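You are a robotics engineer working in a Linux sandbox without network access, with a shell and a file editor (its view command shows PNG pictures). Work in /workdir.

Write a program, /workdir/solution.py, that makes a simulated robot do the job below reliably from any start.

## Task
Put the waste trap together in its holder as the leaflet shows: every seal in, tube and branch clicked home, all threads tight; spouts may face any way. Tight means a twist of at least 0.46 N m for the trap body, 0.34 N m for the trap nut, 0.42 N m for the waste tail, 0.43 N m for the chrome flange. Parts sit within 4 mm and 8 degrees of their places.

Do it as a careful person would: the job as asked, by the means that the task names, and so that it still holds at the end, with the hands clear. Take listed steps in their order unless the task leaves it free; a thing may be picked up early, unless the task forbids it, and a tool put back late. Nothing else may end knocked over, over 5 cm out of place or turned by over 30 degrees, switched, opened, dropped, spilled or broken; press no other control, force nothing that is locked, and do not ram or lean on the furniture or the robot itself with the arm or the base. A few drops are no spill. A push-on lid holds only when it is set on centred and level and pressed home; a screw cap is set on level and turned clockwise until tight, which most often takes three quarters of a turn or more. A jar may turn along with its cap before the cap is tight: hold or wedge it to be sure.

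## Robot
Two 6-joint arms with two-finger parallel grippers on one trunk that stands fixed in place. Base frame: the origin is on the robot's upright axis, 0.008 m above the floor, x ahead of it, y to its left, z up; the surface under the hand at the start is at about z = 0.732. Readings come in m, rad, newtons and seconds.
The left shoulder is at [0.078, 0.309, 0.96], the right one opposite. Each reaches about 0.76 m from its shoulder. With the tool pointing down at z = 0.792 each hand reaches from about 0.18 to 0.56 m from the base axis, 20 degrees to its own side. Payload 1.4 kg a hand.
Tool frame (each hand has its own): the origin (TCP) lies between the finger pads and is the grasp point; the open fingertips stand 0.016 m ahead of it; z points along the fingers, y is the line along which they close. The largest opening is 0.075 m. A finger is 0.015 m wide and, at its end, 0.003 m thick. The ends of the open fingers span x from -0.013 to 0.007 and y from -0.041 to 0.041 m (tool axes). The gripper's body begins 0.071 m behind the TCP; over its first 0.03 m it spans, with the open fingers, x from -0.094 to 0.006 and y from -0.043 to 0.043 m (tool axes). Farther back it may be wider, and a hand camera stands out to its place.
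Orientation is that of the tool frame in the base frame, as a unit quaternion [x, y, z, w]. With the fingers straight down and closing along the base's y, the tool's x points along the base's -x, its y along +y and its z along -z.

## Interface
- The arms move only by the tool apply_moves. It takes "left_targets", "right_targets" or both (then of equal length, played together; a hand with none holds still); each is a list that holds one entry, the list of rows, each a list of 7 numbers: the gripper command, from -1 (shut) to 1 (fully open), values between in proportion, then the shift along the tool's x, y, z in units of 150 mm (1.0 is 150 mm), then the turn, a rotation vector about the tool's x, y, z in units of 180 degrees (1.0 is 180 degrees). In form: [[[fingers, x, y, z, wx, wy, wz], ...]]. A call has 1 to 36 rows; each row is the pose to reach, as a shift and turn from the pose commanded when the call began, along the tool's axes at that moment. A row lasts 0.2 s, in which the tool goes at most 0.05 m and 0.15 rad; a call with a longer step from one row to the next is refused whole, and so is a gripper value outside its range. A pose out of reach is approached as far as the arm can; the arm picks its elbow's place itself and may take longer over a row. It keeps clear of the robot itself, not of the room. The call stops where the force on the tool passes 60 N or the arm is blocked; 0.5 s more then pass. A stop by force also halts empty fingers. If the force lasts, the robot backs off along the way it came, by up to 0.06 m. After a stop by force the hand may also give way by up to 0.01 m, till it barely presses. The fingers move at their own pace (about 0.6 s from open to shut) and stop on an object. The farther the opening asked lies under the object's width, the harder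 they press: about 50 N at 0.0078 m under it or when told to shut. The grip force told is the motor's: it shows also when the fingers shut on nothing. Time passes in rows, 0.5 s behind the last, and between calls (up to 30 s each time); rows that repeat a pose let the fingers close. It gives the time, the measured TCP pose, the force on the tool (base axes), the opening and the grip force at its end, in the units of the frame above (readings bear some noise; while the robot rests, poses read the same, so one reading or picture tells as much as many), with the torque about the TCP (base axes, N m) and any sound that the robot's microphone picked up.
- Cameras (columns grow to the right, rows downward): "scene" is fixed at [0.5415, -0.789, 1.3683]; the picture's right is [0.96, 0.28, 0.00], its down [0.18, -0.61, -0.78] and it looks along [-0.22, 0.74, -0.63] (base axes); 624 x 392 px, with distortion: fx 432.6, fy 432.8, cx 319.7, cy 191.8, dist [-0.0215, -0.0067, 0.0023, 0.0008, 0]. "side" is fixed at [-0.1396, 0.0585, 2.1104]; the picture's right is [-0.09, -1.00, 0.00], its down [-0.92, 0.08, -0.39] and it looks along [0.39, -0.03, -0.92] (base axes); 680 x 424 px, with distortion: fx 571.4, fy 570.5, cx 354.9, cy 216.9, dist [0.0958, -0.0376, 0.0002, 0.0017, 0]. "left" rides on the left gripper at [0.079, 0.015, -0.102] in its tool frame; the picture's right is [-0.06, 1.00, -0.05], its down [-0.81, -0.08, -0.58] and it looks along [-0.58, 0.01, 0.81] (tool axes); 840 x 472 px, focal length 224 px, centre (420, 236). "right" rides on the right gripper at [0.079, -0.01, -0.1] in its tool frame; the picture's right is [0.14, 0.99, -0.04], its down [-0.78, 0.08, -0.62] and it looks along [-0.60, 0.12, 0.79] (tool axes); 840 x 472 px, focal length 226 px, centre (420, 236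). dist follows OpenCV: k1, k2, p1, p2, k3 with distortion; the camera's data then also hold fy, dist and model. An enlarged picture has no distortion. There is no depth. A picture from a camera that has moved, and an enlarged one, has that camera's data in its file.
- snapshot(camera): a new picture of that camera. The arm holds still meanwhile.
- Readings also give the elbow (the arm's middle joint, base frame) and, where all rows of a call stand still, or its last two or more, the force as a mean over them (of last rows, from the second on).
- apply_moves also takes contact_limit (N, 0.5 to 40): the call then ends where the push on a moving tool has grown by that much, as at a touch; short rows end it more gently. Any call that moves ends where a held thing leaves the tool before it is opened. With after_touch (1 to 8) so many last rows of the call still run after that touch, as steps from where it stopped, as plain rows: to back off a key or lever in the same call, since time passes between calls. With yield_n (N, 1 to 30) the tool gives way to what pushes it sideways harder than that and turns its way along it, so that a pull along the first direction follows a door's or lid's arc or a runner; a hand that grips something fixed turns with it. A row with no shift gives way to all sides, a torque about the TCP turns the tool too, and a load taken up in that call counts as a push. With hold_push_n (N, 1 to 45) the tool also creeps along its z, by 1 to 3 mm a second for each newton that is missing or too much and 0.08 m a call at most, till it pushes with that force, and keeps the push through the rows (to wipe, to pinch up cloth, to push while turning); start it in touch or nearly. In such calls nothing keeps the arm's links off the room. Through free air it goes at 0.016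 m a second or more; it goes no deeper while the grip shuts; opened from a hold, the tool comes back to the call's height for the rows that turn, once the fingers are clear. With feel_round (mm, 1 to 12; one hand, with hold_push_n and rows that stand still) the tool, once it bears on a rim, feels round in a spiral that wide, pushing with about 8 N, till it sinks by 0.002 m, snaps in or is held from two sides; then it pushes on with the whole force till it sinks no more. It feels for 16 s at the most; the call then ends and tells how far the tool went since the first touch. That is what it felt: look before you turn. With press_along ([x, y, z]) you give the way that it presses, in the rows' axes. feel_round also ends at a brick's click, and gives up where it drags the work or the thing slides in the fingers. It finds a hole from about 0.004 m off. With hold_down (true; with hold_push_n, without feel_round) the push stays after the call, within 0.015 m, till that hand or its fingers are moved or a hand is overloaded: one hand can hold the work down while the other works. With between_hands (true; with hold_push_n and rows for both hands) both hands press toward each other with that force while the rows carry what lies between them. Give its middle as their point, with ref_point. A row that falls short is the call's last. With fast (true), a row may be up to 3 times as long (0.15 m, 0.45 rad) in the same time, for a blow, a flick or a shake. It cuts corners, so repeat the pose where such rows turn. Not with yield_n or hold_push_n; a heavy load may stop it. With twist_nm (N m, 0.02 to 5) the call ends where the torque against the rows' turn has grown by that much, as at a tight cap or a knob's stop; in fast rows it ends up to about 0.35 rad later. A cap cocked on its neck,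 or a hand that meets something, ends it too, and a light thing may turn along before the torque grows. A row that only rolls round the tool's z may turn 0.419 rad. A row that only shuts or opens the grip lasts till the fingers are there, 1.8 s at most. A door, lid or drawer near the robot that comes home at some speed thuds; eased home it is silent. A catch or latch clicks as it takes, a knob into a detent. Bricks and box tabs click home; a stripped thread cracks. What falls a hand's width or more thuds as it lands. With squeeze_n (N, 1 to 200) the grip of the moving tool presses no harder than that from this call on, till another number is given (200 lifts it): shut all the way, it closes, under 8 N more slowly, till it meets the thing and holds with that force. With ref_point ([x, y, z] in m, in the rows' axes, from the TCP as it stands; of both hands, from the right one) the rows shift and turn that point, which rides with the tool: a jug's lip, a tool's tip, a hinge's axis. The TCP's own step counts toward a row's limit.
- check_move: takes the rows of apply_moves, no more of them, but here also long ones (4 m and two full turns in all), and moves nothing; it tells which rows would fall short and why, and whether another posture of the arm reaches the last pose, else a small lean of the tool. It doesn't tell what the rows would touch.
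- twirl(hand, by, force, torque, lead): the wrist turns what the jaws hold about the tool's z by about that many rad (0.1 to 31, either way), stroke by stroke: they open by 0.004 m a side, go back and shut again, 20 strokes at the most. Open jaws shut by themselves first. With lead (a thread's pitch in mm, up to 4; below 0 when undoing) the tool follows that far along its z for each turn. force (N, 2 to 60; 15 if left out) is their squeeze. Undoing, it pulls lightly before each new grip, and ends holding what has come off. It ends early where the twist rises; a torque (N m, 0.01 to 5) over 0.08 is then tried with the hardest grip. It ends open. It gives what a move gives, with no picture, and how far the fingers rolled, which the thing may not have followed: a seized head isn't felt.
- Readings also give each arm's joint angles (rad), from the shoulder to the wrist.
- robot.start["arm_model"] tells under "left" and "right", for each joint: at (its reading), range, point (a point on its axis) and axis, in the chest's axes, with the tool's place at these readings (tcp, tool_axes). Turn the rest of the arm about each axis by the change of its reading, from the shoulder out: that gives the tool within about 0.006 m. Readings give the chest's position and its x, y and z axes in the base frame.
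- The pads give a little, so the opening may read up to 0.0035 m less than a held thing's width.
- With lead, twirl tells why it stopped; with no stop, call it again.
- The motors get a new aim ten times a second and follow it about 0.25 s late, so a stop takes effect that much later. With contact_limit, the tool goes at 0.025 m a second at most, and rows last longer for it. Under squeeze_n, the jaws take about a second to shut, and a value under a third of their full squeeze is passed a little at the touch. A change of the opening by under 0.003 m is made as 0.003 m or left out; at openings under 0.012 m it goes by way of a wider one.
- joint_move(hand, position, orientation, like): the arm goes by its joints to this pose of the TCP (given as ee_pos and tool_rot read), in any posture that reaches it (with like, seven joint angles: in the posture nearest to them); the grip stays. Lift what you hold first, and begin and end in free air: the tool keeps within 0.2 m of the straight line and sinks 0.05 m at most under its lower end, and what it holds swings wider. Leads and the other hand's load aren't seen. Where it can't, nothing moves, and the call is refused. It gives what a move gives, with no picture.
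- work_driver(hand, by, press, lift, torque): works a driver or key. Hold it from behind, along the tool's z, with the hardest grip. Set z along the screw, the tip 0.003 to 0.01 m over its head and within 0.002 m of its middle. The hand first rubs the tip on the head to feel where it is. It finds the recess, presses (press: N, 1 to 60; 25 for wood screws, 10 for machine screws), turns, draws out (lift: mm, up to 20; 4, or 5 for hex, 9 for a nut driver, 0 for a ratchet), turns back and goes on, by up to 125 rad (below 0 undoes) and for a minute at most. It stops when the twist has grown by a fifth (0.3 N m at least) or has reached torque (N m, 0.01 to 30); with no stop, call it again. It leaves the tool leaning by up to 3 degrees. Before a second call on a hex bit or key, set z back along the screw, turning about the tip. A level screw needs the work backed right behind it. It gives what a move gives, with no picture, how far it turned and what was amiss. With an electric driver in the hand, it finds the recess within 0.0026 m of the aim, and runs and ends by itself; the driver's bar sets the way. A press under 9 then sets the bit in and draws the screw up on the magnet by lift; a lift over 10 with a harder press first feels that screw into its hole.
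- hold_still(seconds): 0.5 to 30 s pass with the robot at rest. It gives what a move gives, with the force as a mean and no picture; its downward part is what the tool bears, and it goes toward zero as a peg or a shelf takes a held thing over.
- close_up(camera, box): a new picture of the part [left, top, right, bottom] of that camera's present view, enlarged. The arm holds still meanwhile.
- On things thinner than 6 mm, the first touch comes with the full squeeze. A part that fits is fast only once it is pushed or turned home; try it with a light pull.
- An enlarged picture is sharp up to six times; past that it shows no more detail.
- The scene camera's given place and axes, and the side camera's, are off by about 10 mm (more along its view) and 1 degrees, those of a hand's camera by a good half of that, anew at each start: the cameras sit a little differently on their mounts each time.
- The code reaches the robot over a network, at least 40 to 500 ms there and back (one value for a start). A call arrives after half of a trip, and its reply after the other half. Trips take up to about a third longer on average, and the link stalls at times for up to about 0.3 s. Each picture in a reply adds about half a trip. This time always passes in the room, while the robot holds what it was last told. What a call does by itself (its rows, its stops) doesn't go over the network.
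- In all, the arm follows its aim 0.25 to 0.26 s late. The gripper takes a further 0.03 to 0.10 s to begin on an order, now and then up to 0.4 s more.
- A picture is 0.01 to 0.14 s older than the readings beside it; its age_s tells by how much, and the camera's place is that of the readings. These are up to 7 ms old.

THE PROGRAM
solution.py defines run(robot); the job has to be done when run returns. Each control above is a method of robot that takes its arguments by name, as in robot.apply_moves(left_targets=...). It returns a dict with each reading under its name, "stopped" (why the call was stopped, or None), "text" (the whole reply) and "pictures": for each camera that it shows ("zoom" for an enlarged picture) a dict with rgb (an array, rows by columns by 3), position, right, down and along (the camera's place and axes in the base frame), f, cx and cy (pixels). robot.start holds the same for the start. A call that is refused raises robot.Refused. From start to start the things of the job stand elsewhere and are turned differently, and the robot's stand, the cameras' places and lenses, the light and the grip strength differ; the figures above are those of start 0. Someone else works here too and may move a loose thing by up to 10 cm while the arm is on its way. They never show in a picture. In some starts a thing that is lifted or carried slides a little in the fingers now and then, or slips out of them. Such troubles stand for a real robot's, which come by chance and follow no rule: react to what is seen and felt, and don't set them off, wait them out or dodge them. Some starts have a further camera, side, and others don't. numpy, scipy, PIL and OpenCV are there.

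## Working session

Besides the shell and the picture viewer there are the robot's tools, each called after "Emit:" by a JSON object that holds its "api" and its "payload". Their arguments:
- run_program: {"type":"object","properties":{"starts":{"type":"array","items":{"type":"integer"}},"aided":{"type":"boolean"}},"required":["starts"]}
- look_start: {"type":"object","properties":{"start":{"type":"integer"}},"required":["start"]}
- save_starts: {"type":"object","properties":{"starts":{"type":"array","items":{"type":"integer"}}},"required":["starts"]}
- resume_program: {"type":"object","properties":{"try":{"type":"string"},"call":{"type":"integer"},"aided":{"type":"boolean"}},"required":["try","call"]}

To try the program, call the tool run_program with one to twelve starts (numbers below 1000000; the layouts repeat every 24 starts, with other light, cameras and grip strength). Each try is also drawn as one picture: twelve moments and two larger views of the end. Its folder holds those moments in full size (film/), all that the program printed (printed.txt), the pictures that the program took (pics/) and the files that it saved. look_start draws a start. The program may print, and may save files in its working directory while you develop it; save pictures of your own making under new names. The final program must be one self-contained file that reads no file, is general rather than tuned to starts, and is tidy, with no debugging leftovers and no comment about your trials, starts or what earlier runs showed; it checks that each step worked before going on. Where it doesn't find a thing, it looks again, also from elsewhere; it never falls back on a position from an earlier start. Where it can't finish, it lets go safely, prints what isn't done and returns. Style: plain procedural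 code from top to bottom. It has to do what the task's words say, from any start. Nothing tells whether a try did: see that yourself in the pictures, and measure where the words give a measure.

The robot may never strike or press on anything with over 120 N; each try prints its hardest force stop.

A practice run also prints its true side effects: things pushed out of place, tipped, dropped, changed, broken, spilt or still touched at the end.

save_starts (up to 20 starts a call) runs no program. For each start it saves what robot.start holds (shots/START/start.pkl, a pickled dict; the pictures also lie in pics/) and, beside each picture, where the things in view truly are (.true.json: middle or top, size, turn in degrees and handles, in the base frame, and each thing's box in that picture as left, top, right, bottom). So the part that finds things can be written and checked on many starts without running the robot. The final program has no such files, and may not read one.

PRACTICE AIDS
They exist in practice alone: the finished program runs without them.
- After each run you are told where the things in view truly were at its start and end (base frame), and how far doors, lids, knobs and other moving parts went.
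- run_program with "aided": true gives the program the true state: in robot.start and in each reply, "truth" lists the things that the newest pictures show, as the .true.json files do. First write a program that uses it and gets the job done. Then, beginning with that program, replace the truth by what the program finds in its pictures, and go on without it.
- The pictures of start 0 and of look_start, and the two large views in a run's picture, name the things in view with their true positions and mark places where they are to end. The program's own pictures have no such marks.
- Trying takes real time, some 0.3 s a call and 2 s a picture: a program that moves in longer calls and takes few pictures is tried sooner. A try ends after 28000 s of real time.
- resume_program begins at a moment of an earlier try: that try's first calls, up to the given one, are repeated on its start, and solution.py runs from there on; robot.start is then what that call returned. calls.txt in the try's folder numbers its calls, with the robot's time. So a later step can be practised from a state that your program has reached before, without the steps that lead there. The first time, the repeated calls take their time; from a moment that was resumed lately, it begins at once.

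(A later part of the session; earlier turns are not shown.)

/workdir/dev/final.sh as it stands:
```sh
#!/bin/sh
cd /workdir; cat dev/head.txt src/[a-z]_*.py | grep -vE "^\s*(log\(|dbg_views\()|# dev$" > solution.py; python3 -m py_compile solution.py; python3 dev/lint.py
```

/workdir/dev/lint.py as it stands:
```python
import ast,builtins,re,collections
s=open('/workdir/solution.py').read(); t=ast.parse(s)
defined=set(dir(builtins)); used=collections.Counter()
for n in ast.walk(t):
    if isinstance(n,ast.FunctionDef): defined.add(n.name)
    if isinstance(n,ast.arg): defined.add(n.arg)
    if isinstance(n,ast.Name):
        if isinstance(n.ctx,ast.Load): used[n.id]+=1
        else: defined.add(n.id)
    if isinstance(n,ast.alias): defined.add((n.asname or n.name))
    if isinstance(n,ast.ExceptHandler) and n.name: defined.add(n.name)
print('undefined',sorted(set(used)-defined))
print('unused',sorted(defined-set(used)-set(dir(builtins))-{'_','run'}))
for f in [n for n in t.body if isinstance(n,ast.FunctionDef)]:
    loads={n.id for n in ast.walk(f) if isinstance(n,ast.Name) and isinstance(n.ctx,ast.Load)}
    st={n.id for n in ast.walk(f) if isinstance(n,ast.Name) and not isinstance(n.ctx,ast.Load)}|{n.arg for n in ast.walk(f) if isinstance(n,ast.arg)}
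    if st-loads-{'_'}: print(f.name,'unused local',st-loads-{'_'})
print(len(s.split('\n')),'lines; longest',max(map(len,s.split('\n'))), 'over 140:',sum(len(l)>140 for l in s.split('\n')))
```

Emit:
{"api": "resume_program", "payload": {"try": "046_start138", "call": 82, "aided": true}}

```text
start 138: the program ran to its end; ended at 279 s after 30 calls; force stops 0; side effects: none; picture: runs/058_start138/film.png
truly, at the start (base frame, m): black cup seal middle [0.331, 0.068, 0.759], turned 76.0 degrees; red pipe seal middle [0.308, -0.283, 0.759], turned -102.0 degrees; yellow slip ring middle [0.439, 0.163, 0.759], turned -89.0 degrees; blue washer middle [0.397, -0.381, 0.759], turned -94.0 degrees; overflow collar middle [0.54, -0.263, 0.759], turned 31.0 degrees; orange sink seal middle [0.345, 0.169, 0.76], turned -104.0 degrees; basin stopper middle [0.554, 0.059, 0.763], turned -63.0 degrees; trap body middle [0.43, -0.167, 0.781], turned -8.0 degrees; dip tube middle [0.504, 0.263, 0.765], turned 21.0 degrees; trap nut middle [0.238, -0.382, 0.761], turned 109.0 degrees; hose branch middle [0.333, -0.094, 0.777], turned 153.0 degrees; waste tail middle [0.505, 0.158, 0.77], turned 79.0 degrees; chrome flange middle [0.367, -0.269, 0.763], turned -67.0 degrees; green work board middle [0.413, -0.062, 0.751], turned -94.0 degrees; trap cup middle [0.455, -0.065, 0.775], turned -94.0 degrees
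truly, at the end (base frame, m): black cup seal middle [0.455, -0.065, 0.795], turned 25.0 degrees; red pipe seal middle [0.308, -0.283, 0.759], turned -102.0 degrees; yellow slip ring middle [0.439, 0.163, 0.759], turned -89.0 degrees; blue washer middle [0.397, -0.381, 0.759], turned -94.0 degrees; overflow collar middle [0.54, -0.263, 0.759], turned 31.0 degrees; orange sink seal middle [0.345, 0.169, 0.76], turned -104.0 degrees; basin stopper middle [0.554, 0.059, 0.763], turned -63.0 degrees; trap body middle [0.43, -0.167, 0.781], turned -8.0 degrees; dip tube middle [0.506, 0.262, 0.765], turned -37.0 degrees; trap nut middle [0.238, -0.382, 0.761], turned 109.0 degrees; hose branch middle [0.333, -0.094, 0.777], turned 153.0 degrees; waste tail middle [0.505, 0.158, 0.77], turned 79.0 degrees; chrome flange middle [0.367, -0.269, 0.763], turned -67.0 degrees; trap cup middle [0.455, -0.065, 0.775], turned -94.0 degrees; green work board middle [0.413, -0.062, 0.751], turned -94.0 degrees; leaflet middle [0.702, -0.089, 0.871], turned -93.0 degrees
```

Emit:
{"api": "resume_program", "payload": {"try": "047_start201", "call": 359, "aided": true}}

```text
start 201: the program ran to its end; ended at 856 s after 63 calls; force stops 0; side effects: st slip is still touched; picture: runs/059_start201/film.png
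truly, at the start (base frame, m): black cup seal middle [0.471, 0.135, 0.765], turned -104.0 degrees; red pipe seal middle [0.584, 0.217, 0.766], turned 57.0 degrees; yellow slip ring middle [0.418, -0.218, 0.765], turned 54.0 degrees; blue washer middle [0.488, 0.235, 0.765], turned -108.0 degrees; overflow collar middle [0.593, -0.331, 0.765], turned 87.0 degrees; orange sink seal middle [0.49, -0.321, 0.766], turned -113.0 degrees; basin stopper middle [0.751, 0.238, 0.769], turned -111.0 degrees; trap body middle [0.467, -0.11, 0.788], turned 2.0 degrees; dip tube middle [0.471, 0.039, 0.771], turned 166.0 degrees; trap nut middle [0.347, -0.281, 0.767], turned -1.0 degrees; hose branch middle [0.396, 0.024, 0.783], turned -142.0 degrees; waste tail middle [0.572, 0.294, 0.776], turned 167.0 degrees; chrome flange middle [0.638, 0.105, 0.769], turned 46.0 degrees
truly, at the end (base frame, m): black cup seal middle [0.58, -0.012, 0.793], turned -81.0 degrees; red pipe seal middle [0.579, -0.012, 0.903], turned -29.0 degrees; yellow slip ring middle [0.227, -0.48, 1.005], turned -59.0 degrees; blue washer middle [0.488, 0.235, 0.765], turned -108.0 degrees; overflow collar middle [0.593, -0.331, 0.765], turned 87.0 degrees; orange sink seal middle [0.49, -0.321, 0.766], turned -113.0 degrees; basin stopper middle [0.751, 0.238, 0.769], turned -111.0 degrees; trap body middle [0.57, -0.006, 0.828], turned 150.0 degrees; dip tube middle [0.58, -0.012, 0.869], turned 162.0 degrees; trap nut middle [0.347, -0.281, 0.767], turned -1.0 degrees; hose branch middle [0.396, 0.024, 0.783], turned -142.0 degrees; waste tail middle [0.503, 0.326, 0.776], turned 162.0 degrees; chrome flange middle [0.638, 0.105, 0.769], turned 46.0 degrees; trap cup middle [0.58, -0.012, 0.781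], turned -99.0 degrees; green work board middle [0.538, -0.005, 0.758], turned -99.0 degrees; leaflet middle [0.828, -0.04, 0.877], turned -98.0 degrees
```

```bash
cd /workdir; for d in $(ls -d runs/05[7-9]*); do echo == $d; cut -c1-200 $d/log.txt | grep -v settle | tail -24; done
```

```text
== runs/057_start63
#253 on trap red pipe seal [2.0, -5.2] 35 0.7 oh 5.1 T [2.0, 2.0, -5.0] t35 ct0
#259 spread 3.6 [-0.2, 1.2, 3.3] [31.8, 32.0] align -1.00 T [0.0, -1.0, -6.0] t16 ct1
#263 spread 2.6 [0.3, 0.5, 3.0] [31.2, 31.0] align -1.00 T [0.0, 0.0, -6.0] t16 ct1
#268 spread 1.6 [0.0, 0.1, 2.1] [30.2, 29.9] align -1.00 T [0.0, 0.0, -6.0] t15 ct2
#273 on trap red pipe seal [0.8, -6.7] 17 0.62 oh -1000.0 T [1.0, 0.0, -6.0] t17 ct0
True True t 23.200000000000045
== runs/058_start138
#65 on trap black cup seal [3.2, -5.6] 23 0.74 oh 5.3 T [-2.0, 3.0, -5.0] t24 ct0
#73 spread 3.6 [-0.2, -0.1, 3.8] [48.4, 48.8] align -1.00 T [0.0, 0.0, -8.0] t16 ct0
#80 spread 2.6 [-0.6, -0.6, 2.3] [48.1, 47.8] align -1.00 T [0.0, 0.0, -8.0] t15 ct0
#88 spread 1.6 [-0.0, 0.0, 1.5] [48.4, 48.8] align -1.00 T [0.0, 0.0, -8.0] t12 ct0
#93 on trap black cup seal [0.6, -8.6] 12 0.72 oh -1000.0 T [0.0, 0.0, -8.0] t12 ct0
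True True t 42.400000000000034
== runs/059_start201
lean 44.771370550912
#3 joint [2.4, -3.8, 36.8] 0 F [1.0, 1.0, 0.0] ax [0.0, 0.4] T [3.0, -3.0, 36.0] t0 ct0
#4 joint [2.7, -3.6, 36.7] 0 F [1.0, 1.0, 0.0] ax [0.0, 0.4] T [3.0, -3.0, 36.0] t0 ct0
#8 on trap red pipe seal [1.6, -3.6] 16 0.7 oh 2.2 T [-1.0, 3.0, -3.0] t16 ct0
#18 spread 3.6 [0.8, -1.2, 6.0] [27.4, 27.0] align -0.97 T [0.0, 2.0, -3.0] t14 ct2
#24 spread 2.6 [0.5, -0.2, 2.2] [29.4, 29.2] align -0.97 T [-1.0, 1.0, -3.0] t14 ct2
#31 spread 1.6 [-0.5, 0.1, 1.5] [30.4, 29.9] align -0.97 T [-1.0, 1.0, -3.0] t14 ct2
#36 on trap red pipe seal [1.6, -3.8] 15 0.79 oh 2.2 T [-1.0, 3.0, -3.0] t16 ct0
#46 spread 3.6 [1.0, 1.4, 5.4] [32.3, 32.0] align -0.97 T [-1.0, 1.0, -3.0] t13 ct2
#55 spread 2.6 [-0.4, -0.2, -0.4] [29.7, 29.9] align -0.97 T [-1.0, 0.0, -3.0] t13 ct1
#58 spread 1.6 [-0.1, 0.0, 1.4] [30.1, 29.9] align -0.97 T [-1.0, 0.0, -3.0] t13 ct1
#63 on trap red pipe seal [0.1, -3.9] 14 0.8 oh 0.4 T [-1.0, 0.0, -3.0] t14 ct0
True True t 87.5
```

```bash
cd /workdir; cp -r src dev/src_bak_060; sh dev/final.sh; wc -l solution.py; grep -nE "DBG|log\(|dbg" solution.py | grep -v "np.log" ; awk 'length>140' solution.py | head; timeout 500 python3 dev/mock.py 5 2>&1 | tail -8; sh dev/final.sh; cp solution.py dev/solution_060.py
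```

```text
undefined []
unused []
2305 lines; longest 140 over 140: 0
2304 solution.py
5 total 712 290 90 ['black 19s 11c 7p cpu0', 'trap 94s 28c 5p cpu1', 'dip 59s 29c 12p cpu4', 'red 18s 10c 7p cpu0', 'yellow 22s 15c 6p cpu0', 'trap 102s 34c 6p cpu1', 'hose 21s 11c 5p cpu0', 'blue 54s 29c 10p cpu2', 'waste 104s 34c 5p cpu1', 'overflow 59s 31c 9p cpu1', 'orange 19s 10c 7p cpu1', 'chrome 109s 35c 5p cpu1', 'basin 25s 12c 6p cpu1']
undefined []
unused []
2305 lines; longest 140 over 140: 0
```

Emit:
{"api": "run_program", "payload": {"starts": [212,213,214,215,216,217,218,219,220,221,222,223]}}

```text
start 212: the program ran to its end; ended at 671 s after 213 calls; force stops 0; side effects: none; picture: runs/060_start212/film.png
truly, at the start (base frame, m): black cup seal middle [0.374, 0.252, 0.764], turned -78.0 degrees; red pipe seal middle [0.447, 0.368, 0.764], turned 130.0 degrees; yellow slip ring middle [0.446, -0.097, 0.764], turned -80.0 degrees; blue washer middle [0.561, -0.164, 0.764], turned -67.0 degrees; overflow collar middle [0.731, -0.073, 0.758], turned -149.0 degrees; orange sink seal middle [0.354, 0.35, 0.765], turned -78.0 degrees; basin stopper middle [0.27, 0.48, 0.767], turned -142.0 degrees; trap body middle [0.462, 0.026, 0.786], turned -44.0 degrees; dip tube middle [0.55, 0.083, 0.77], turned 103.0 degrees; trap nut middle [0.389, 0.014, 0.766], turned 10.0 degrees; hose branch middle [0.526, 0.493, 0.782], turned -145.0 degrees; waste tail middle [0.399, -0.156, 0.775], turned -48.0 degrees; chrome flange middle [0.471, 0.271, 0.768], turned 33.0 degrees; green work board middle [0.485, 0.148, 0.756], turned -78.0 degrees; trap cup middle [0.526, 0.156, 0.78], turned -78.0 degrees
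truly, at the end (base frame, m): black cup seal middle [0.5, 0.183, 0.799], turned 39.0 degrees; red pipe seal middle [0.447, 0.368, 0.764], turned 130.0 degrees; yellow slip ring middle [0.446, -0.097, 0.764], turned -80.0 degrees; blue washer middle [0.561, -0.164, 0.764], turned -67.0 degrees; overflow collar middle [0.731, -0.073, 0.758], turned -149.0 degrees; orange sink seal middle [0.354, 0.35, 0.765], turned -78.0 degrees; basin stopper middle [0.27, 0.48, 0.767], turned -142.0 degrees; trap body middle [0.492, 0.22, 0.793], turned 25.0 degrees; dip tube middle [0.551, 0.081, 0.77], turned -77.0 degrees; trap nut middle [0.389, 0.014, 0.766], turned 10.0 degrees; hose branch middle [0.526, 0.493, 0.782], turned -145.0 degrees; waste tail middle [0.399, -0.156, 0.775], turned -48.0 degrees; chrome flange middle [0.471, 0.271, 0.768], turned 33.0 degrees; numbered head middle [0.483, 0.741, 0.852], turned -78.0 degrees; tamper guard middle [0.483, 0.741, 0.851], turned -78.0 degrees
Mishap: the trap body slipped out of the fingers.
Mishap: the trap does not stand as it did.
Mishap: the trap is not upright in its holder.
Mishap: the trap is not upright in its holder.
Mishap: the trap is not upright in its holder.
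Mishap: the trap is not upright in its holder.
Mishap: the trap is not upright in its holder.
Mishap: the trap is not upright in its holder.
Stopped: the trap body could not be fitted. Not done: trap body, dip tube, red pipe seal, yellow slip ring, trap nut, hose branch, blue washer, waste tail, overflow collar, orange sink seal, chrome flange, basin stopper.

start 213: the program ran to its end; ended at 1184 s after 647 calls; force stops 0; side effects: none; picture: runs/060_start213/film.png
truly, at the start (base frame, m): black cup seal middle [0.404, 0.233, 0.762], turned -104.0 degrees; red pipe seal middle [0.407, -0.122, 0.763], turned 85.0 degrees; yellow slip ring middle [0.498, 0.337, 0.762], turned -97.0 degrees; blue washer middle [0.504, -0.21, 0.762], turned -74.0 degrees; overflow collar middle [0.618, -0.237, 0.762], turned 4.0 degrees; orange sink seal middle [0.398, 0.335, 0.763], turned 83.0 degrees; basin stopper middle [0.624, 0.271, 0.766], turned -114.0 degrees; trap body middle [0.507, -0.087, 0.785], turned 4.0 degrees; dip tube middle [0.527, 0.461, 0.768], turned -167.0 degrees; trap nut middle [0.352, -0.013, 0.764], turned 54.0 degrees; hose branch middle [0.349, 0.406, 0.78], turned 114.0 degrees; waste tail middle [0.391, 0.1, 0.773], turned 57.0 degrees; chrome flange middle [0.368, -0.196, 0.766], turned 121.0 degrees; green work board middle [0.49, 0.111, 0.755], turned -89.0 degrees; trap cup middle [0.533, 0.112, 0.778], turned -89.0 degrees
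truly, at the end (base frame, m): black cup seal middle [0.533, 0.112, 0.79], turned -68.0 degrees; red pipe seal middle [0.533, 0.112, 0.86], turned 132.0 degrees; yellow slip ring middle [0.534, 0.111, 0.865], turned 123.0 degrees; blue washer middle [0.533, 0.112, 0.927], turned -100.0 degrees; overflow collar middle [0.543, 0.11, 0.957], turned -9.0 degrees; orange sink seal middle [0.533, 0.112, 0.97], turned 33.0 degrees; basin stopper middle [0.533, 0.112, 0.984], turned -134.0 degrees; trap body middle [0.522, 0.11, 0.825], turned -169.0 degrees; dip tube middle [0.533, 0.112, 0.865], turned 94.0 degrees; trap nut middle [0.533, 0.112, 0.859], turned -111.0 degrees; hose branch middle [0.535, 0.123, 0.913], turned 82.0 degrees; waste tail middle [0.533, 0.112, 0.95], turned -124.0 degrees; chrome flange middle [0.533, 0.112, 0.967], turned -34.0 degrees
Mishap: the hose branch is not where it was.
Mishap: the hose branch slipped out of the fingers.
Mishap: the grasp missed the blue washer.
Mishap: the orange sink seal slipped out of the fingers.
The trap is put together.

start 214: the program ran to its end; ended at 1322 s after 635 calls; force stops 0; side effects: none; picture: runs/060_start214/film.png
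truly, at the start (base frame, m): black cup seal middle [0.346, 0.177, 0.765], turned -60.0 degrees; red pipe seal middle [0.388, -0.175, 0.765], turned -84.0 degrees; yellow slip ring middle [0.429, 0.288, 0.765], turned 81.0 degrees; blue washer middle [0.334, 0.276, 0.765], turned 107.0 degrees; overflow collar middle [0.58, 0.125, 0.765], turned 94.0 degrees; orange sink seal middle [0.493, -0.25, 0.767], turned -76.0 degrees; basin stopper middle [0.574, 0.199, 0.769], turned 120.0 degrees; trap body middle [0.495, -0.155, 0.787], turned 19.0 degrees; dip tube middle [0.525, 0.275, 0.771], turned -63.0 degrees; trap nut middle [0.338, 0.062, 0.767], turned 57.0 degrees; hose branch middle [0.564, 0.403, 0.783], turned 29.0 degrees; waste tail middle [0.441, 0.376, 0.776], turned -67.0 degrees; chrome flange middle [0.444, -0.058, 0.769], turned -25.0 degrees; green work board middle [0.449, 0.064, 0.757], turned -84.0 degrees; trap cup middle [0.492, 0.068, 0.781], turned -84.0 degrees; scrap tray middle [0.56, 0.549, 0.755], turned -80.0 degrees
truly, at the end (base frame, m): black cup seal middle [0.492, 0.068, 0.793], turned -32.0 degrees; red pipe seal middle [0.491, 0.069, 0.863], turned -46.0 degrees; yellow slip ring middle [0.492, 0.068, 0.867], turned 113.0 degrees; blue washer middle [0.493, 0.069, 0.929], turned 138.0 degrees; overflow collar middle [0.485, 0.075, 0.959], turned 139.0 degrees; orange sink seal middle [0.492, 0.069, 0.972], turned 17.0 degrees; basin stopper middle [0.492, 0.068, 0.987], turned 105.0 degrees; trap body middle [0.482, 0.063, 0.827], turned -153.0 degrees; dip tube middle [0.492, 0.068, 0.868], turned -136.0 degrees; trap nut middle [0.492, 0.068, 0.861], turned -115.0 degrees; hose branch middle [0.503, 0.065, 0.915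], turned -15.0 degrees; waste tail middle [0.492, 0.068, 0.952], turned 64.0 degrees; chrome flange middle [0.492, 0.068, 0.969], turned 128.0 degrees; numbered head middle [0.501, 0.655, 0.853], turned -84.0 degrees; tamper guard middle [0.501, 0.655, 0.852], turned -84.0 degrees
Mishap: the orange sink seal does not sit in its place.
Mishap: the basin stopper is not where it was.
The trap is put together.

start 215: the program ran to its end; ended at 1063 s after 542 calls; force stops 0; side effects: none; picture: runs/060_start215/film.png
truly, at the start (base frame, m): black cup seal middle [0.423, 0.195, 0.761], turned 79.0 degrees; red pipe seal middle [0.408, -0.158, 0.761], turned 65.0 degrees; yellow slip ring middle [0.53, 0.29, 0.761], turned -73.0 degrees; blue washer middle [0.437, 0.293, 0.761], turned 71.0 degrees; overflow collar middle [0.572, -0.293, 0.761], turned 163.0 degrees; orange sink seal middle [0.496, -0.255, 0.762], turned -120.0 degrees; basin stopper middle [0.552, 0.155, 0.765], turned 52.0 degrees; trap body middle [0.381, 0.023, 0.783], turned 130.0 degrees; dip tube middle [0.367, 0.42, 0.767], turned -23.0 degrees; trap nut middle [0.436, -0.058, 0.763], turned 142.0 degrees; hose branch middle [0.553, -0.015, 0.779], turned 0.0 degrees; waste tail middle [0.655, 0.206, 0.772], turned -99.0 degrees; chrome flange middle [0.349, -0.284, 0.765], turned -35.0 degrees; green work board middle [0.507, 0.064, 0.753], turned -94.0 degrees; trap cup middle [0.55, 0.062, 0.777], turned -94.0 degrees
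truly, at the end (base frame, m): black cup seal middle [0.55, 0.061, 0.789], turned 135.0 degrees; red pipe seal middle [0.55, 0.061, 0.893], turned 118.0 degrees; yellow slip ring middle [0.439, 0.07, 0.753], turned -169.0 degrees; blue washer middle [0.437, 0.293, 0.761], turned 71.0 degrees; overflow collar middle [0.572, -0.293, 0.761], turned 163.0 degrees; orange sink seal middle [0.497, -0.255, 0.762], turned -120.0 degrees; basin stopper middle [0.552, 0.155, 0.765], turned 52.0 degrees; trap body middle [0.558, 0.054, 0.823], turned -40.0 degrees; dip tube middle [0.55, 0.061, 0.864], turned -105.0 degrees; trap nut middle [0.436, -0.058, 0.763], turned 142.0 degrees; hose branch middle [0.553, -0.016, 0.779], turned 0.0 degrees; waste tail middle [0.655, 0.206, 0.772], turned -99.0 degrees; chrome flange middle [0.349, -0.284, 0.765], turned -35.0 degrees
Mishap: the grasp missed the red pipe seal.
Mishap: the trap does not stand as it did.
Mishap: the trap does not stand as it did.
Mishap: the trap does not stand as it did.
Mishap: the trap does not stand as it did.
Mishap: the trap does not stand as it did.
Mishap: the trap does not stand as it did.
Mishap: the trap does not stand as it did.
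Mishap: the trap does not stand as it did.
Stopped: the yellow slip ring could not be fitted. Not done: yellow slip ring, trap nut, hose branch, blue washer, waste tail, overflow collar, orange sink seal, chrome flange, basin stopper.

start 216: the program ran to its end; ended at 1166 s after 536 calls; force stops 0; side effects: none; picture: runs/060_start216/film.png
truly, at the start (base frame, m): black cup seal middle [0.354, 0.117, 0.753], turned -95.0 degrees; red pipe seal middle [0.288, -0.23, 0.753], turned -101.0 degrees; yellow slip ring middle [0.471, 0.197, 0.753], turned -83.0 degrees; blue washer middle [0.368, -0.338, 0.753], turned 91.0 degrees; overflow collar middle [0.471, -0.38, 0.753], turned -71.0 degrees; orange sink seal middle [0.379, 0.215, 0.754], turned -108.0 degrees; basin stopper middle [0.462, 0.126, 0.757], turned 157.0 degrees; trap body middle [0.453, -0.124, 0.775], turned -47.0 degrees; dip tube middle [0.563, 0.231, 0.759], turned -15.0 degrees; trap nut middle [0.309, -0.168, 0.755], turned -14.0 degrees; hose branch middle [0.526, 0.086, 0.771], turned -9.0 degrees; waste tail middle [0.463, 0.345, 0.764], turned -130.0 degrees; chrome flange middle [0.352, -0.079, 0.757], turned 10.0 degrees; trap cup middle [0.459, -0.029, 0.769], turned -101.0 degrees; green work board middle [0.417, -0.021, 0.745], turned -101.0 degrees; numbered head middle [0.643, 0.528, 0.841], turned -101.0 degrees
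truly, at the end (base frame, m): black cup seal middle [0.46, -0.029, 0.781], turned -134.0 degrees; red pipe seal middle [0.46, -0.029, 0.851], turned -136.0 degrees; yellow slip ring middle [0.46, -0.03, 0.855], turned -55.0 degrees; blue washer middle [0.46, -0.03, 0.917], turned 72.0 degrees; overflow collar middle [0.469, -0.026, 0.947], turned 18.0 degrees; orange sink seal middle [0.46, -0.029, 0.96], turned -154.0 degrees; basin stopper middle [0.46, -0.029, 0.975], turned 155.0 degrees; trap body middle [0.45, -0.024, 0.815], turned 151.0 degrees; dip tube middle [0.46, -0.029, 0.856], turned 103.0 degrees; trap nut middle [0.46, -0.029, 0.849], turned 145.0 degrees; hose branch middle [0.47, -0.035, 0.903], turned -28.0 degrees; waste tail middle [0.46, -0.029, 0.94], turned -34.0 degrees; chrome flange middle [0.46, -0.029, 0.957], turned 177.0 degrees
The trap is put together.

start 217: the program ran to its end; ended at 1346 s after 728 calls; force stops 0; side effects: none; picture: runs/060_start217/film.png
truly, at the start (base frame, m): black cup seal middle [0.468, 0.067, 0.757], turned -88.0 degrees; red pipe seal middle [0.575, 0.152, 0.757], turned -90.0 degrees; yellow slip ring middle [0.414, -0.285, 0.757], turned 69.0 degrees; blue washer middle [0.496, -0.389, 0.757], turned -98.0 degrees; overflow collar middle [0.577, -0.43, 0.757], turned -177.0 degrees; orange sink seal middle [0.478, 0.164, 0.758], turned -114.0 degrees; basin stopper middle [0.664, 0.26, 0.761], turned -2.0 degrees; trap body middle [0.398, 0.0, 0.779], turned 30.0 degrees; dip tube middle [0.725, 0.091, 0.763], turned -132.0 degrees; trap nut middle [0.577, -0.224, 0.759], turned -39.0 degrees; hose branch middle [0.406, -0.149, 0.775], turned -70.0 degrees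; waste tail middle [0.546, 0.283, 0.768], turned -39.0 degrees; chrome flange middle [0.342, -0.351, 0.761], turned -30.0 degrees; green work board middle [0.535, -0.071, 0.749], turned -98.0 degrees; trap cup middle [0.577, -0.078, 0.773], turned -98.0 degrees
truly, at the end (base frame, m): black cup seal middle [0.577, -0.077, 0.785], turned -150.0 degrees; red pipe seal middle [0.577, -0.077, 0.855], turned 173.0 degrees; yellow slip ring middle [0.577, -0.078, 0.859], turned 12.0 degrees; blue washer middle [0.577, -0.078, 0.921], turned -9.0 degrees; overflow collar middle [0.568, -0.08, 0.951], turned -161.0 degrees; orange sink seal middle [0.577, -0.078, 0.964], turned -163.0 degrees; basin stopper middle [0.577, -0.077, 0.979], turned -46.0 degrees; trap body middle [0.566, -0.077, 0.819], turned 177.0 degrees; dip tube middle [0.577, -0.077, 0.86], turned 54.0 degrees; trap nut middle [0.577, -0.077, 0.853], turned 151.0 degrees; hose branch middle [0.576, -0.089, 0.907], turned -92.0 degrees; waste tail middle [0.577, -0.077, 0.944], turned 97.0 degrees; chrome flange middle [0.577, -0.077, 0.961], turned -146.0 degrees
Mishap: the overflow collar slipped out of the fingers.
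The trap is put together.

start 218: the program ran to its end; ended at 1285 s after 601 calls; force stops 0; side effects: none; picture: runs/060_start218/film.png
truly, at the start (base frame, m): black cup seal middle [0.288, 0.15, 0.752], turned -68.0 degrees; red pipe seal middle [0.37, -0.195, 0.753], turned -77.0 degrees; yellow slip ring middle [0.361, 0.271, 0.752], turned 104.0 degrees; blue washer middle [0.486, -0.261, 0.752], turned 115.0 degrees; overflow collar middle [0.554, 0.019, 0.752], turned 3.0 degrees; orange sink seal middle [0.271, 0.249, 0.753], turned -66.0 degrees; basin stopper middle [0.346, 0.323, 0.756], turned 172.0 degrees; trap body middle [0.444, -0.068, 0.775], turned 38.0 degrees; dip tube middle [0.421, 0.227, 0.758], turned 82.0 degrees; trap nut middle [0.486, -0.149, 0.754], turned 29.0 degrees; hose branch middle [0.483, 0.36, 0.77], turned -131.0 degrees; waste tail middle [0.36, 0.169, 0.763], turned -79.0 degrees; chrome flange middle [0.284, 0.056, 0.756], turned 3.0 degrees; trap cup middle [0.447, 0.058, 0.768], turned -77.0 degrees; green work board middle [0.405, 0.049, 0.745], turned -77.0 degrees; leaflet middle [0.695, 0.073, 0.864], turned -78.0 degrees
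truly, at the end (base frame, m): black cup seal middle [0.447, 0.057, 0.78], turned -42.0 degrees; red pipe seal middle [0.447, 0.058, 0.85], turned -64.0 degrees; yellow slip ring middle [0.447, 0.058, 0.854], turned 110.0 degrees; blue washer middle [0.448, 0.058, 0.916], turned -153.0 degrees; overflow collar middle [0.454, 0.051, 0.946], turned -50.0 degrees; orange sink seal middle [0.447, 0.057, 0.959], turned -24.0 degrees; basin stopper middle [0.447, 0.057, 0.974], turned 161.0 degrees; trap body middle [0.436, 0.057, 0.815], turned -178.0 degrees; dip tube middle [0.447, 0.057, 0.855], turned -90.0 degrees; trap nut middle [0.447, 0.057, 0.848], turned -135.0 degrees; hose branch middle [0.436, 0.058, 0.902], turned 178.0 degrees; waste tail middle [0.447, 0.058, 0.939], turned 74.0 degrees; chrome flange middle [0.447, 0.058, 0.956], turned -158.0 degrees; scrap tray middle [0.464, 0.528, 0.742], turned -88.0 degrees; corroded capsule middle [0.308, 0.754, 0.747], turned -50.0 degrees
The trap is put together.

start 219: the program ran to its end; ended at 1145 s after 628 calls; force stops 0; side effects: none; picture: runs/060_start219/film.png
truly, at the start (base frame, m): black cup seal middle [0.462, 0.212, 0.77], turned -91.0 degrees; red pipe seal middle [0.414, -0.141, 0.77], turned 76.0 degrees; yellow slip ring middle [0.574, 0.294, 0.77], turned 53.0 degrees; blue washer middle [0.48, 0.309, 0.77], turned -126.0 degrees; overflow collar middle [0.611, -0.23, 0.77], turned -174.0 degrees; orange sink seal middle [0.493, -0.243, 0.771], turned -115.0 degrees; basin stopper middle [0.507, 0.401, 0.774], turned 60.0 degrees; trap body middle [0.502, -0.088, 0.792], turned -98.0 degrees; dip tube middle [0.673, 0.227, 0.776], turned -117.0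 degrees; trap nut middle [0.354, -0.252, 0.772], turned 63.0 degrees; hose branch middle [0.648, 0.365, 0.788], turned 107.0 degrees; waste tail middle [0.638, 0.161, 0.781], turned 11.0 degrees; chrome flange middle [0.449, 0.038, 0.774], turned -177.0 degrees; green work board middle [0.533, 0.075, 0.762], turned -99.0 degrees; trap cup middle [0.575, 0.068, 0.786], turned -99.0 degrees
truly, at the end (base frame, m): black cup seal middle [0.576, 0.068, 0.798], turned -50.0 degrees; red pipe seal middle [0.576, 0.068, 0.868], turned 133.0 degrees; yellow slip ring middle [0.576, 0.068, 0.872], turned -59.0 degrees; blue washer middle [0.576, 0.068, 0.934], turned 156.0 degrees; overflow collar middle [0.566, 0.069, 0.964], turned 177.0 degrees; orange sink seal middle [0.576, 0.068, 0.977], turned -135.0 degrees; basin stopper middle [0.576, 0.068, 0.992], turned 30.0 degrees; trap body middle [0.575, 0.079, 0.832], turned 94.0 degrees; dip tube middle [0.576, 0.068, 0.873], turned 132.0 degrees; trap nut middle [0.576, 0.068, 0.866], turned -89.0 degrees; hose branch middle [0.577, 0.08, 0.92], turned 84.0 degrees; waste tail middle [0.576, 0.068, 0.957], turned -153.0 degrees; chrome flange middle [0.576, 0.068, 0.974], turned 3.0 degrees
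The trap is put together.

start 220: the program ran to its end; ended at 1414 s after 692 calls; force stops 0; side effects: none; picture: runs/060_start220/film.png
truly, at the start (base frame, m): black cup seal middle [0.418, 0.21, 0.754], turned 74.0 degrees; red pipe seal middle [0.363, -0.143, 0.755], turned 95.0 degrees; yellow slip ring middle [0.522, 0.296, 0.754], turned 52.0 degrees; blue washer middle [0.449, -0.245, 0.754], turned 96.0 degrees; overflow collar middle [0.609, -0.015, 0.754], turned 17.0 degrees; orange sink seal middle [0.433, 0.307, 0.755], turned -89.0 degrees; basin stopper middle [0.597, 0.401, 0.758], turned -108.0 degrees; trap body middle [0.514, -0.063, 0.777], turned 128.0 degrees; dip tube middle [0.609, 0.172, 0.76], turned 145.0 degrees; trap nut middle [0.38, 0.025, 0.756], turned -103.0 degrees; hose branch middle [0.542, 0.21, 0.772], turned -110.0 degrees; waste tail middle [0.361, -0.246, 0.765], turned -175.0 degrees; chrome flange middle [0.377, 0.354, 0.758], turned -160.0 degrees; green work board middle [0.484, 0.073, 0.747], turned -98.0 degrees; trap cup middle [0.526, 0.067, 0.77], turned -98.0 degrees
truly, at the end (base frame, m): black cup seal middle [0.526, 0.067, 0.782], turned 120.0 degrees; red pipe seal middle [0.526, 0.067, 0.852], turned 151.0 degrees; yellow slip ring middle [0.527, 0.067, 0.857], turned 99.0 degrees; blue washer middle [0.526, 0.067, 0.919], turned -141.0 degrees; overflow collar middle [0.536, 0.065, 0.949], turned -9.0 degrees; orange sink seal middle [0.526, 0.067, 0.962], turned 163.0 degrees; basin stopper middle [0.526, 0.067, 0.976], turned -141.0 degrees; trap body middle [0.53, 0.056, 0.817], turned -69.0 degrees; dip tube middle [0.526, 0.067, 0.858], turned -115.0 degrees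; trap nut middle [0.526, 0.067, 0.851], turned 17.0 degrees; hose branch middle [0.517, 0.06, 0.905], turned -143.0 degrees; waste tail middle [0.526, 0.067, 0.942], turned 21.0 degrees; chrome flange middle [0.526, 0.067, 0.959], turned -27.0 degrees
Mishap: the yellow slip ring would not start on the dip tube.
Mishap: the trap nut is not where it was.
The trap is put together.

start 221: the program ran to its end; ended at 1163 s after 621 calls; force stops 0; side effects: none; picture: runs/060_start221/film.png
truly, at the start (base frame, m): black cup seal middle [0.416, 0.198, 0.752], turned -81.0 degrees; red pipe seal middle [0.462, -0.152, 0.753], turned 96.0 degrees; yellow slip ring middle [0.5, 0.311, 0.752], turned 96.0 degrees; blue washer middle [0.573, -0.23, 0.752], turned 94.0 degrees; overflow collar middle [0.678, -0.193, 0.752], turned 26.0 degrees; orange sink seal middle [0.402, 0.298, 0.753], turned 104.0 degrees; basin stopper middle [0.586, 0.441, 0.756], turned -57.0 degrees; trap body middle [0.572, -0.06, 0.775], turned 152.0 degrees; dip tube middle [0.587, 0.313, 0.758], turned -162.0 degrees; trap nut middle [0.43, 0.067, 0.754], turned 21.0 degrees; hose branch middle [0.493, 0.431, 0.77], turned -127.0 degrees; waste tail middle [0.647, 0.245, 0.763], turned -48.0 degrees; chrome flange middle [0.435, -0.22, 0.756], turned 139.0 degrees; green work board middle [0.521, 0.086, 0.745], turned -83.0 degrees; trap cup middle [0.563, 0.091, 0.768], turned -83.0 degrees
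truly, at the end (base frame, m): black cup seal middle [0.563, 0.091, 0.78], turned -46.0 degrees; red pipe seal middle [0.563, 0.091, 0.85], turned 130.0 degrees; yellow slip ring middle [0.564, 0.091, 0.855], turned 116.0 degrees; blue washer middle [0.563, 0.091, 0.917], turned -168.0 degrees; overflow collar middle [0.573, 0.089, 0.947], turned -4.0 degrees; orange sink seal middle [0.563, 0.091, 0.96], turned 150.0 degrees; basin stopper middle [0.563, 0.091, 0.974], turned -88.0 degrees; trap body middle [0.573, 0.085, 0.815], turned -28.0 degrees; dip tube middle [0.563, 0.091, 0.856], turned -165.0 degrees; trap nut middle [0.563, 0.091, 0.849], turned -160.0 degrees; hose branch middle [0.552, 0.088, 0.903], turned -169.0 degrees; waste tail middle [0.563, 0.091, 0.94], turned 102.0 degrees; chrome flange middle [0.563, 0.091, 0.957], turned -21.0 degrees; numbered head middle [0.565, 0.678, 0.841], turned -83.0 degrees; tamper guard middle [0.565, 0.678, 0.839], turned -83.0 degrees
Mishap: the overflow collar is not where it was.
The trap is put together.

start 222: the program ran to its end; ended at 1105 s after 564 calls; force stops 0; side effects: none; picture: runs/060_start222/film.png
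truly, at the start (base frame, m): black cup seal middle [0.387, 0.193, 0.765], turned 96.0 degrees; red pipe seal middle [0.471, 0.3, 0.766], turned -92.0 degrees; yellow slip ring middle [0.424, -0.162, 0.765], turned 109.0 degrees; blue washer middle [0.533, -0.239, 0.765], turned 119.0 degrees; overflow collar middle [0.662, -0.178, 0.765], turned -80.0 degrees; orange sink seal middle [0.377, 0.292, 0.766], turned 113.0 degrees; basin stopper middle [0.566, 0.201, 0.769], turned -128.0 degrees; trap body middle [0.52, -0.053, 0.788], turned -50.0 degrees; dip tube middle [0.376, 0.094, 0.771], turned 176.0 degrees; trap nut middle [0.435, -0.071, 0.767], turned -37.0 degrees; hose branch middle [0.605, 0.37, 0.783], turned 19.0 degrees; waste tail middle [0.335, 0.405, 0.776], turned 37.0 degrees; chrome flange middle [0.409, -0.296, 0.769], turned -172.0 degrees; numbered head middle [0.537, 0.668, 0.854], turned -83.0 degrees; tamper guard middle [0.537, 0.668, 0.852], turned -83.0 degrees; green work board middle [0.487, 0.077, 0.758], turned -83.0 degrees
truly, at the end (base frame, m): black cup seal middle [0.529, 0.081, 0.793], turned 128.0 degrees; red pipe seal middle [0.529, 0.081, 0.863], turned -50.0 degrees; yellow slip ring middle [0.529, 0.081, 0.868], turned 133.0 degrees; blue washer middle [0.529, 0.081, 0.93], turned -147.0 degrees; overflow collar middle [0.539, 0.079, 0.96], turned -10.0 degrees; orange sink seal middle [0.529, 0.081, 0.972], turned 152.0 degrees; basin stopper middle [0.529, 0.081, 0.987], turned -145.0 degrees; trap body middle [0.523, 0.09, 0.828], turned 126.0 degrees; dip tube middle [0.529, 0.081, 0.868], turned 170.0 degrees; trap nut middle [0.529, 0.081, 0.862], turned 155.0 degrees; hose branch middle [0.54, 0.079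, 0.916], turned -13.0 degrees; waste tail middle [0.529, 0.081, 0.953], turned 142.0 degrees; chrome flange middle [0.529, 0.081, 0.969], turned 62.0 degrees; numbered head middle [0.537, 0.668, 0.854], turned -83.0 degrees; tamper guard middle [0.537, 0.668, 0.852], turned -83.0 degrees
The trap is put together.

start 223: the program ran to its end; ended at 1079 s after 528 calls; force stops 0; side effects: none; picture: runs/060_start223/film.png
truly, at the start (base frame, m): black cup seal middle [0.304, 0.108, 0.754], turned 113.0 degrees; red pipe seal middle [0.393, 0.218, 0.754], turned 77.0 degrees; yellow slip ring middle [0.329, -0.243, 0.754], turned -87.0 degrees; blue washer middle [0.432, -0.325, 0.754], turned 99.0 degrees; overflow collar middle [0.556, -0.109, 0.754], turned -114.0 degrees; orange sink seal middle [0.295, 0.208, 0.756], turned 119.0 degrees; basin stopper middle [0.463, 0.359, 0.758], turned 162.0 degrees; trap body middle [0.441, -0.214, 0.776], turned 57.0 degrees; dip tube middle [0.333, 0.039, 0.76], turned 149.0 degrees; trap nut middle [0.291, -0.18, 0.756], turned 1.0 degrees; hose branch middle [0.505, 0.094, 0.772], turned 41.0 degrees; waste tail middle [0.493, 0.295, 0.765], turned 71.0 degrees; chrome flange middle [0.278, -0.367, 0.758], turned 83.0 degrees; green work board middle [0.4, -0.007, 0.746], turned -85.0 degrees; trap cup middle [0.443, -0.004, 0.77], turned -85.0 degrees
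truly, at the end (base frame, m): black cup seal middle [0.443, -0.004, 0.782], turned 51.0 degrees; yellow slip ring middle [0.443, -0.004, 0.856], turned -165.0 degrees; blue washer middle [0.443, -0.004, 0.918], turned -164.0 degrees; overflow collar middle [0.436, -0.012, 0.948], turned -129.0 degrees; orange sink seal middle [0.443, -0.004, 0.961], turned 71.0 degrees; basin stopper middle [0.443, -0.004, 0.976], turned 124.0 degrees; trap body middle [0.438, -0.014, 0.816], turned -114.0 degrees; dip tube middle [0.443, -0.004, 0.857], turned -37.0 degrees; trap nut middle [0.443, -0.004, 0.85], turned -153.0 degrees; hose branch middle [0.453, 0.002, 0.904], turned 29.0 degrees; waste tail middle [0.443, -0.004, 0.941], turned -156.0 degrees; chrome flange middle [0.443, -0.004, 0.958], turned 9.0 degrees; numbered head middle [0.47, 0.582, 0.842], turned -85.0 degrees; tamper guard middle [0.47, 0.582, 0.841], turned -85.0 degrees; scrap tray middle [0.467, 0.469, 0.744], turned -91.0 degrees; corroded capsule middle [0.503, 0.672, 0.749], turned -80.0 degrees
Mishap: the basin stopper is not where it was.
The trap is put together.
```

```bash
cd /workdir; cat dev/pm.py; ls runs/060_start212; sed -n 64,150p runs/060_start212/calls.txt | cut -c1-150 | paste - - - | column -t | cut -c1-220
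```

```text
# pm.py run cols scale call call ... (or a-b)
import sys,glob,cv2,numpy as np,os
run,cols,sc=sys.argv[1],int(sys.argv[2]),float(sys.argv[3]); ns=[]
for a in sys.argv[4:]:
    ns+=list(range(int(a.split('-')[0]),int(a.split('-')[-1])+1))
allf=sorted([f for f in glob.glob('/workdir/runs/%s/pics/*.png'%run) if not os.path.basename(f).startswith('000')],key=lambda f:int(os.path.basename(f).split('_')[0]))
calls=[int(l.split()[0]) for l in open('/workdir/runs/%s/calls.txt'%run) if l.split()[3] in('snapshot','close_up')]
print(len(allf),len(calls))
fs=[(c,f) for c,f in zip(calls,allf) if c in ns]
ims=[cv2.resize(cv2.imread(f),(int(840*sc),int(472*sc)),interpolation=cv2.INTER_AREA)[::-1,::-1] for _,f in fs]
H,W=ims[0].shape[:2]; g=np.zeros((-(-len(ims)//cols)*H,cols*W,3),np.uint8)
for k,i in enumerate(ims):
    y,x=k//cols*H,k%cols*W; g[y:y+H,x:x+W]=i; cv2.putText(g,'%d %s'%(fs[k][0],os.path.basename(fs[k][1])[:-4]),(x+3,y+14),0,.45,(255,0,255),1)
cv2.imwrite('/workdir/dev/a.png',g); print(len(fs))
calls.txt
film
film.png
pics
printed.txt
solution.pybash: column: command not found
```

View /workdir/runs/060_start212/film.png

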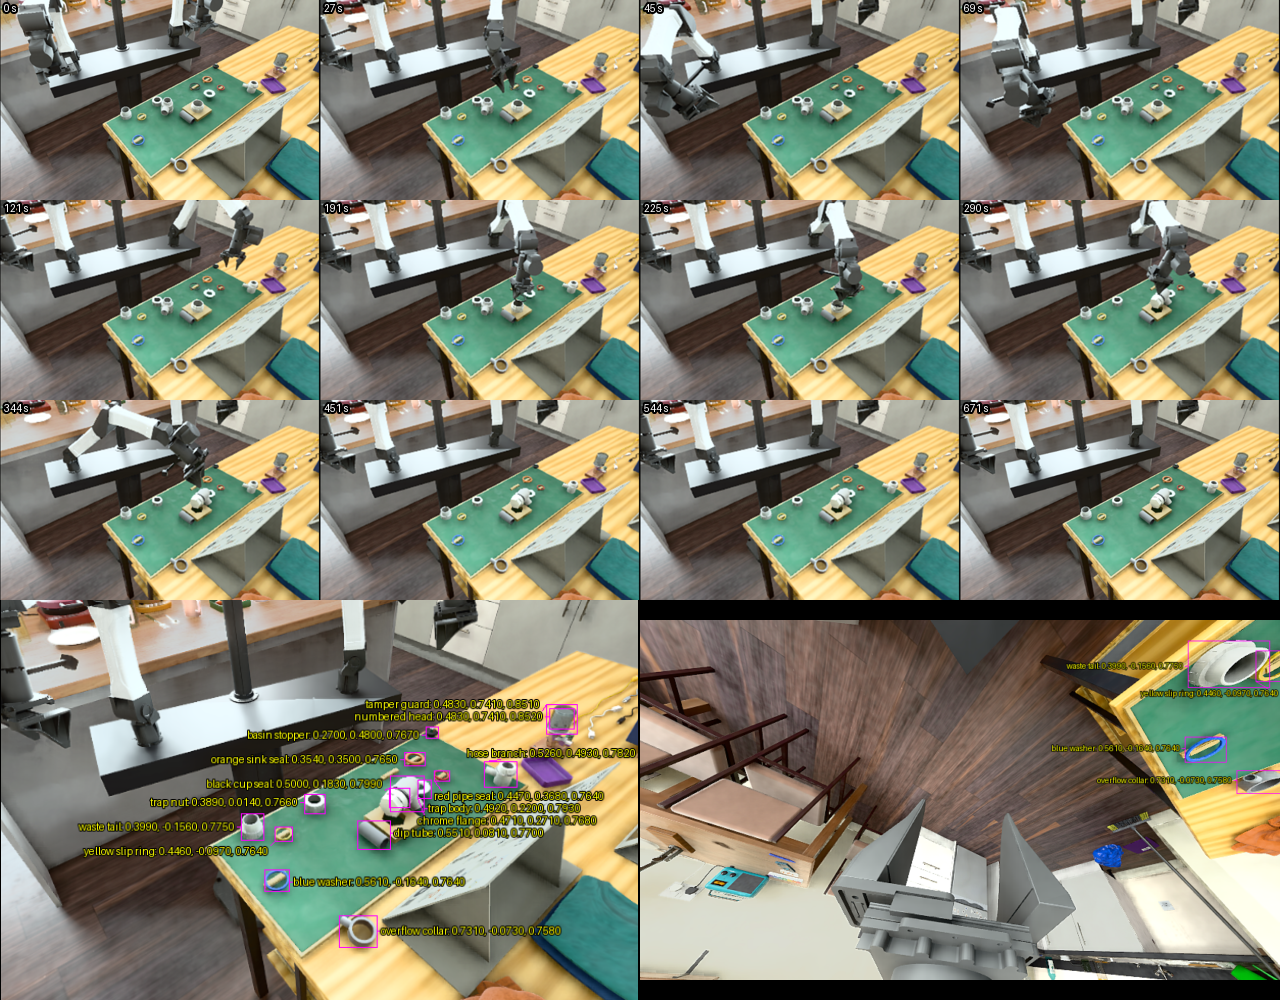

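```bash
cd /workdir; sed -n 64,150p runs/060_start212/calls.txt | cut -c1-120 | sed 's/ s apply_moves/m/; s/ s close_up/P/' | tr '\n' ';'; python3 dev/pm.py 060_start212 4 0.45 72-140
```

```text
64 179.0m;65 183.1m;66 183.3P;67 185.0m;68 186.1m;69 187.3m;70 187.5P;71 190.6m;72 190.7P;73 192.6m;74 193.7m;75 193.9P;76 195.3m;77 196.4m;78 197.5m;79 197.7P;80 199.1m;81 200.3m;82 201.4m;83 202.5m;84 202.6P;85 204.5m;86 204.7P;87 207.0m;88 207.2P;89 209.8m;90 211.7m;91 212.8m;92 212.9P;93 214.2m;94 215.2m;95 216.3m;96 217.4m;97 218.9m;98 220.0m;99 221.1m;100 222.3m;101 223.6m;102 224.7m;103 225.8m;104 226.8m;105 227.9m;106 229.0m;107 230.1m;108 231.2m;109 232.8m;110 234.1m;111 235.8m;112 237.1m;113 237.2P;114 240.8m;115 241.0P;116 243.1m;117 244.1m;118 245.2m;119 246.5m;120 246.7P;121 249.2m;122 249.3P;123 251.1m;124 252.2m;125 252.4P;126 253.7m;127 254.8m;128 255.9m;129 257.0m;130 258.1m;131 259.2m;132 259.3P;133 263.3m;134 269.6m;135 270.7m;136 277.0m;137 283.1m;138 289.7m;139 291.8m;140 295.1m;141 295.2P;142 296.9m;143 297.1P;144 307.7m;145 313.2m;146 313.3P;147 324.6m;148 328.3m;149 328.4P;150 338.8m;70 70
13
```

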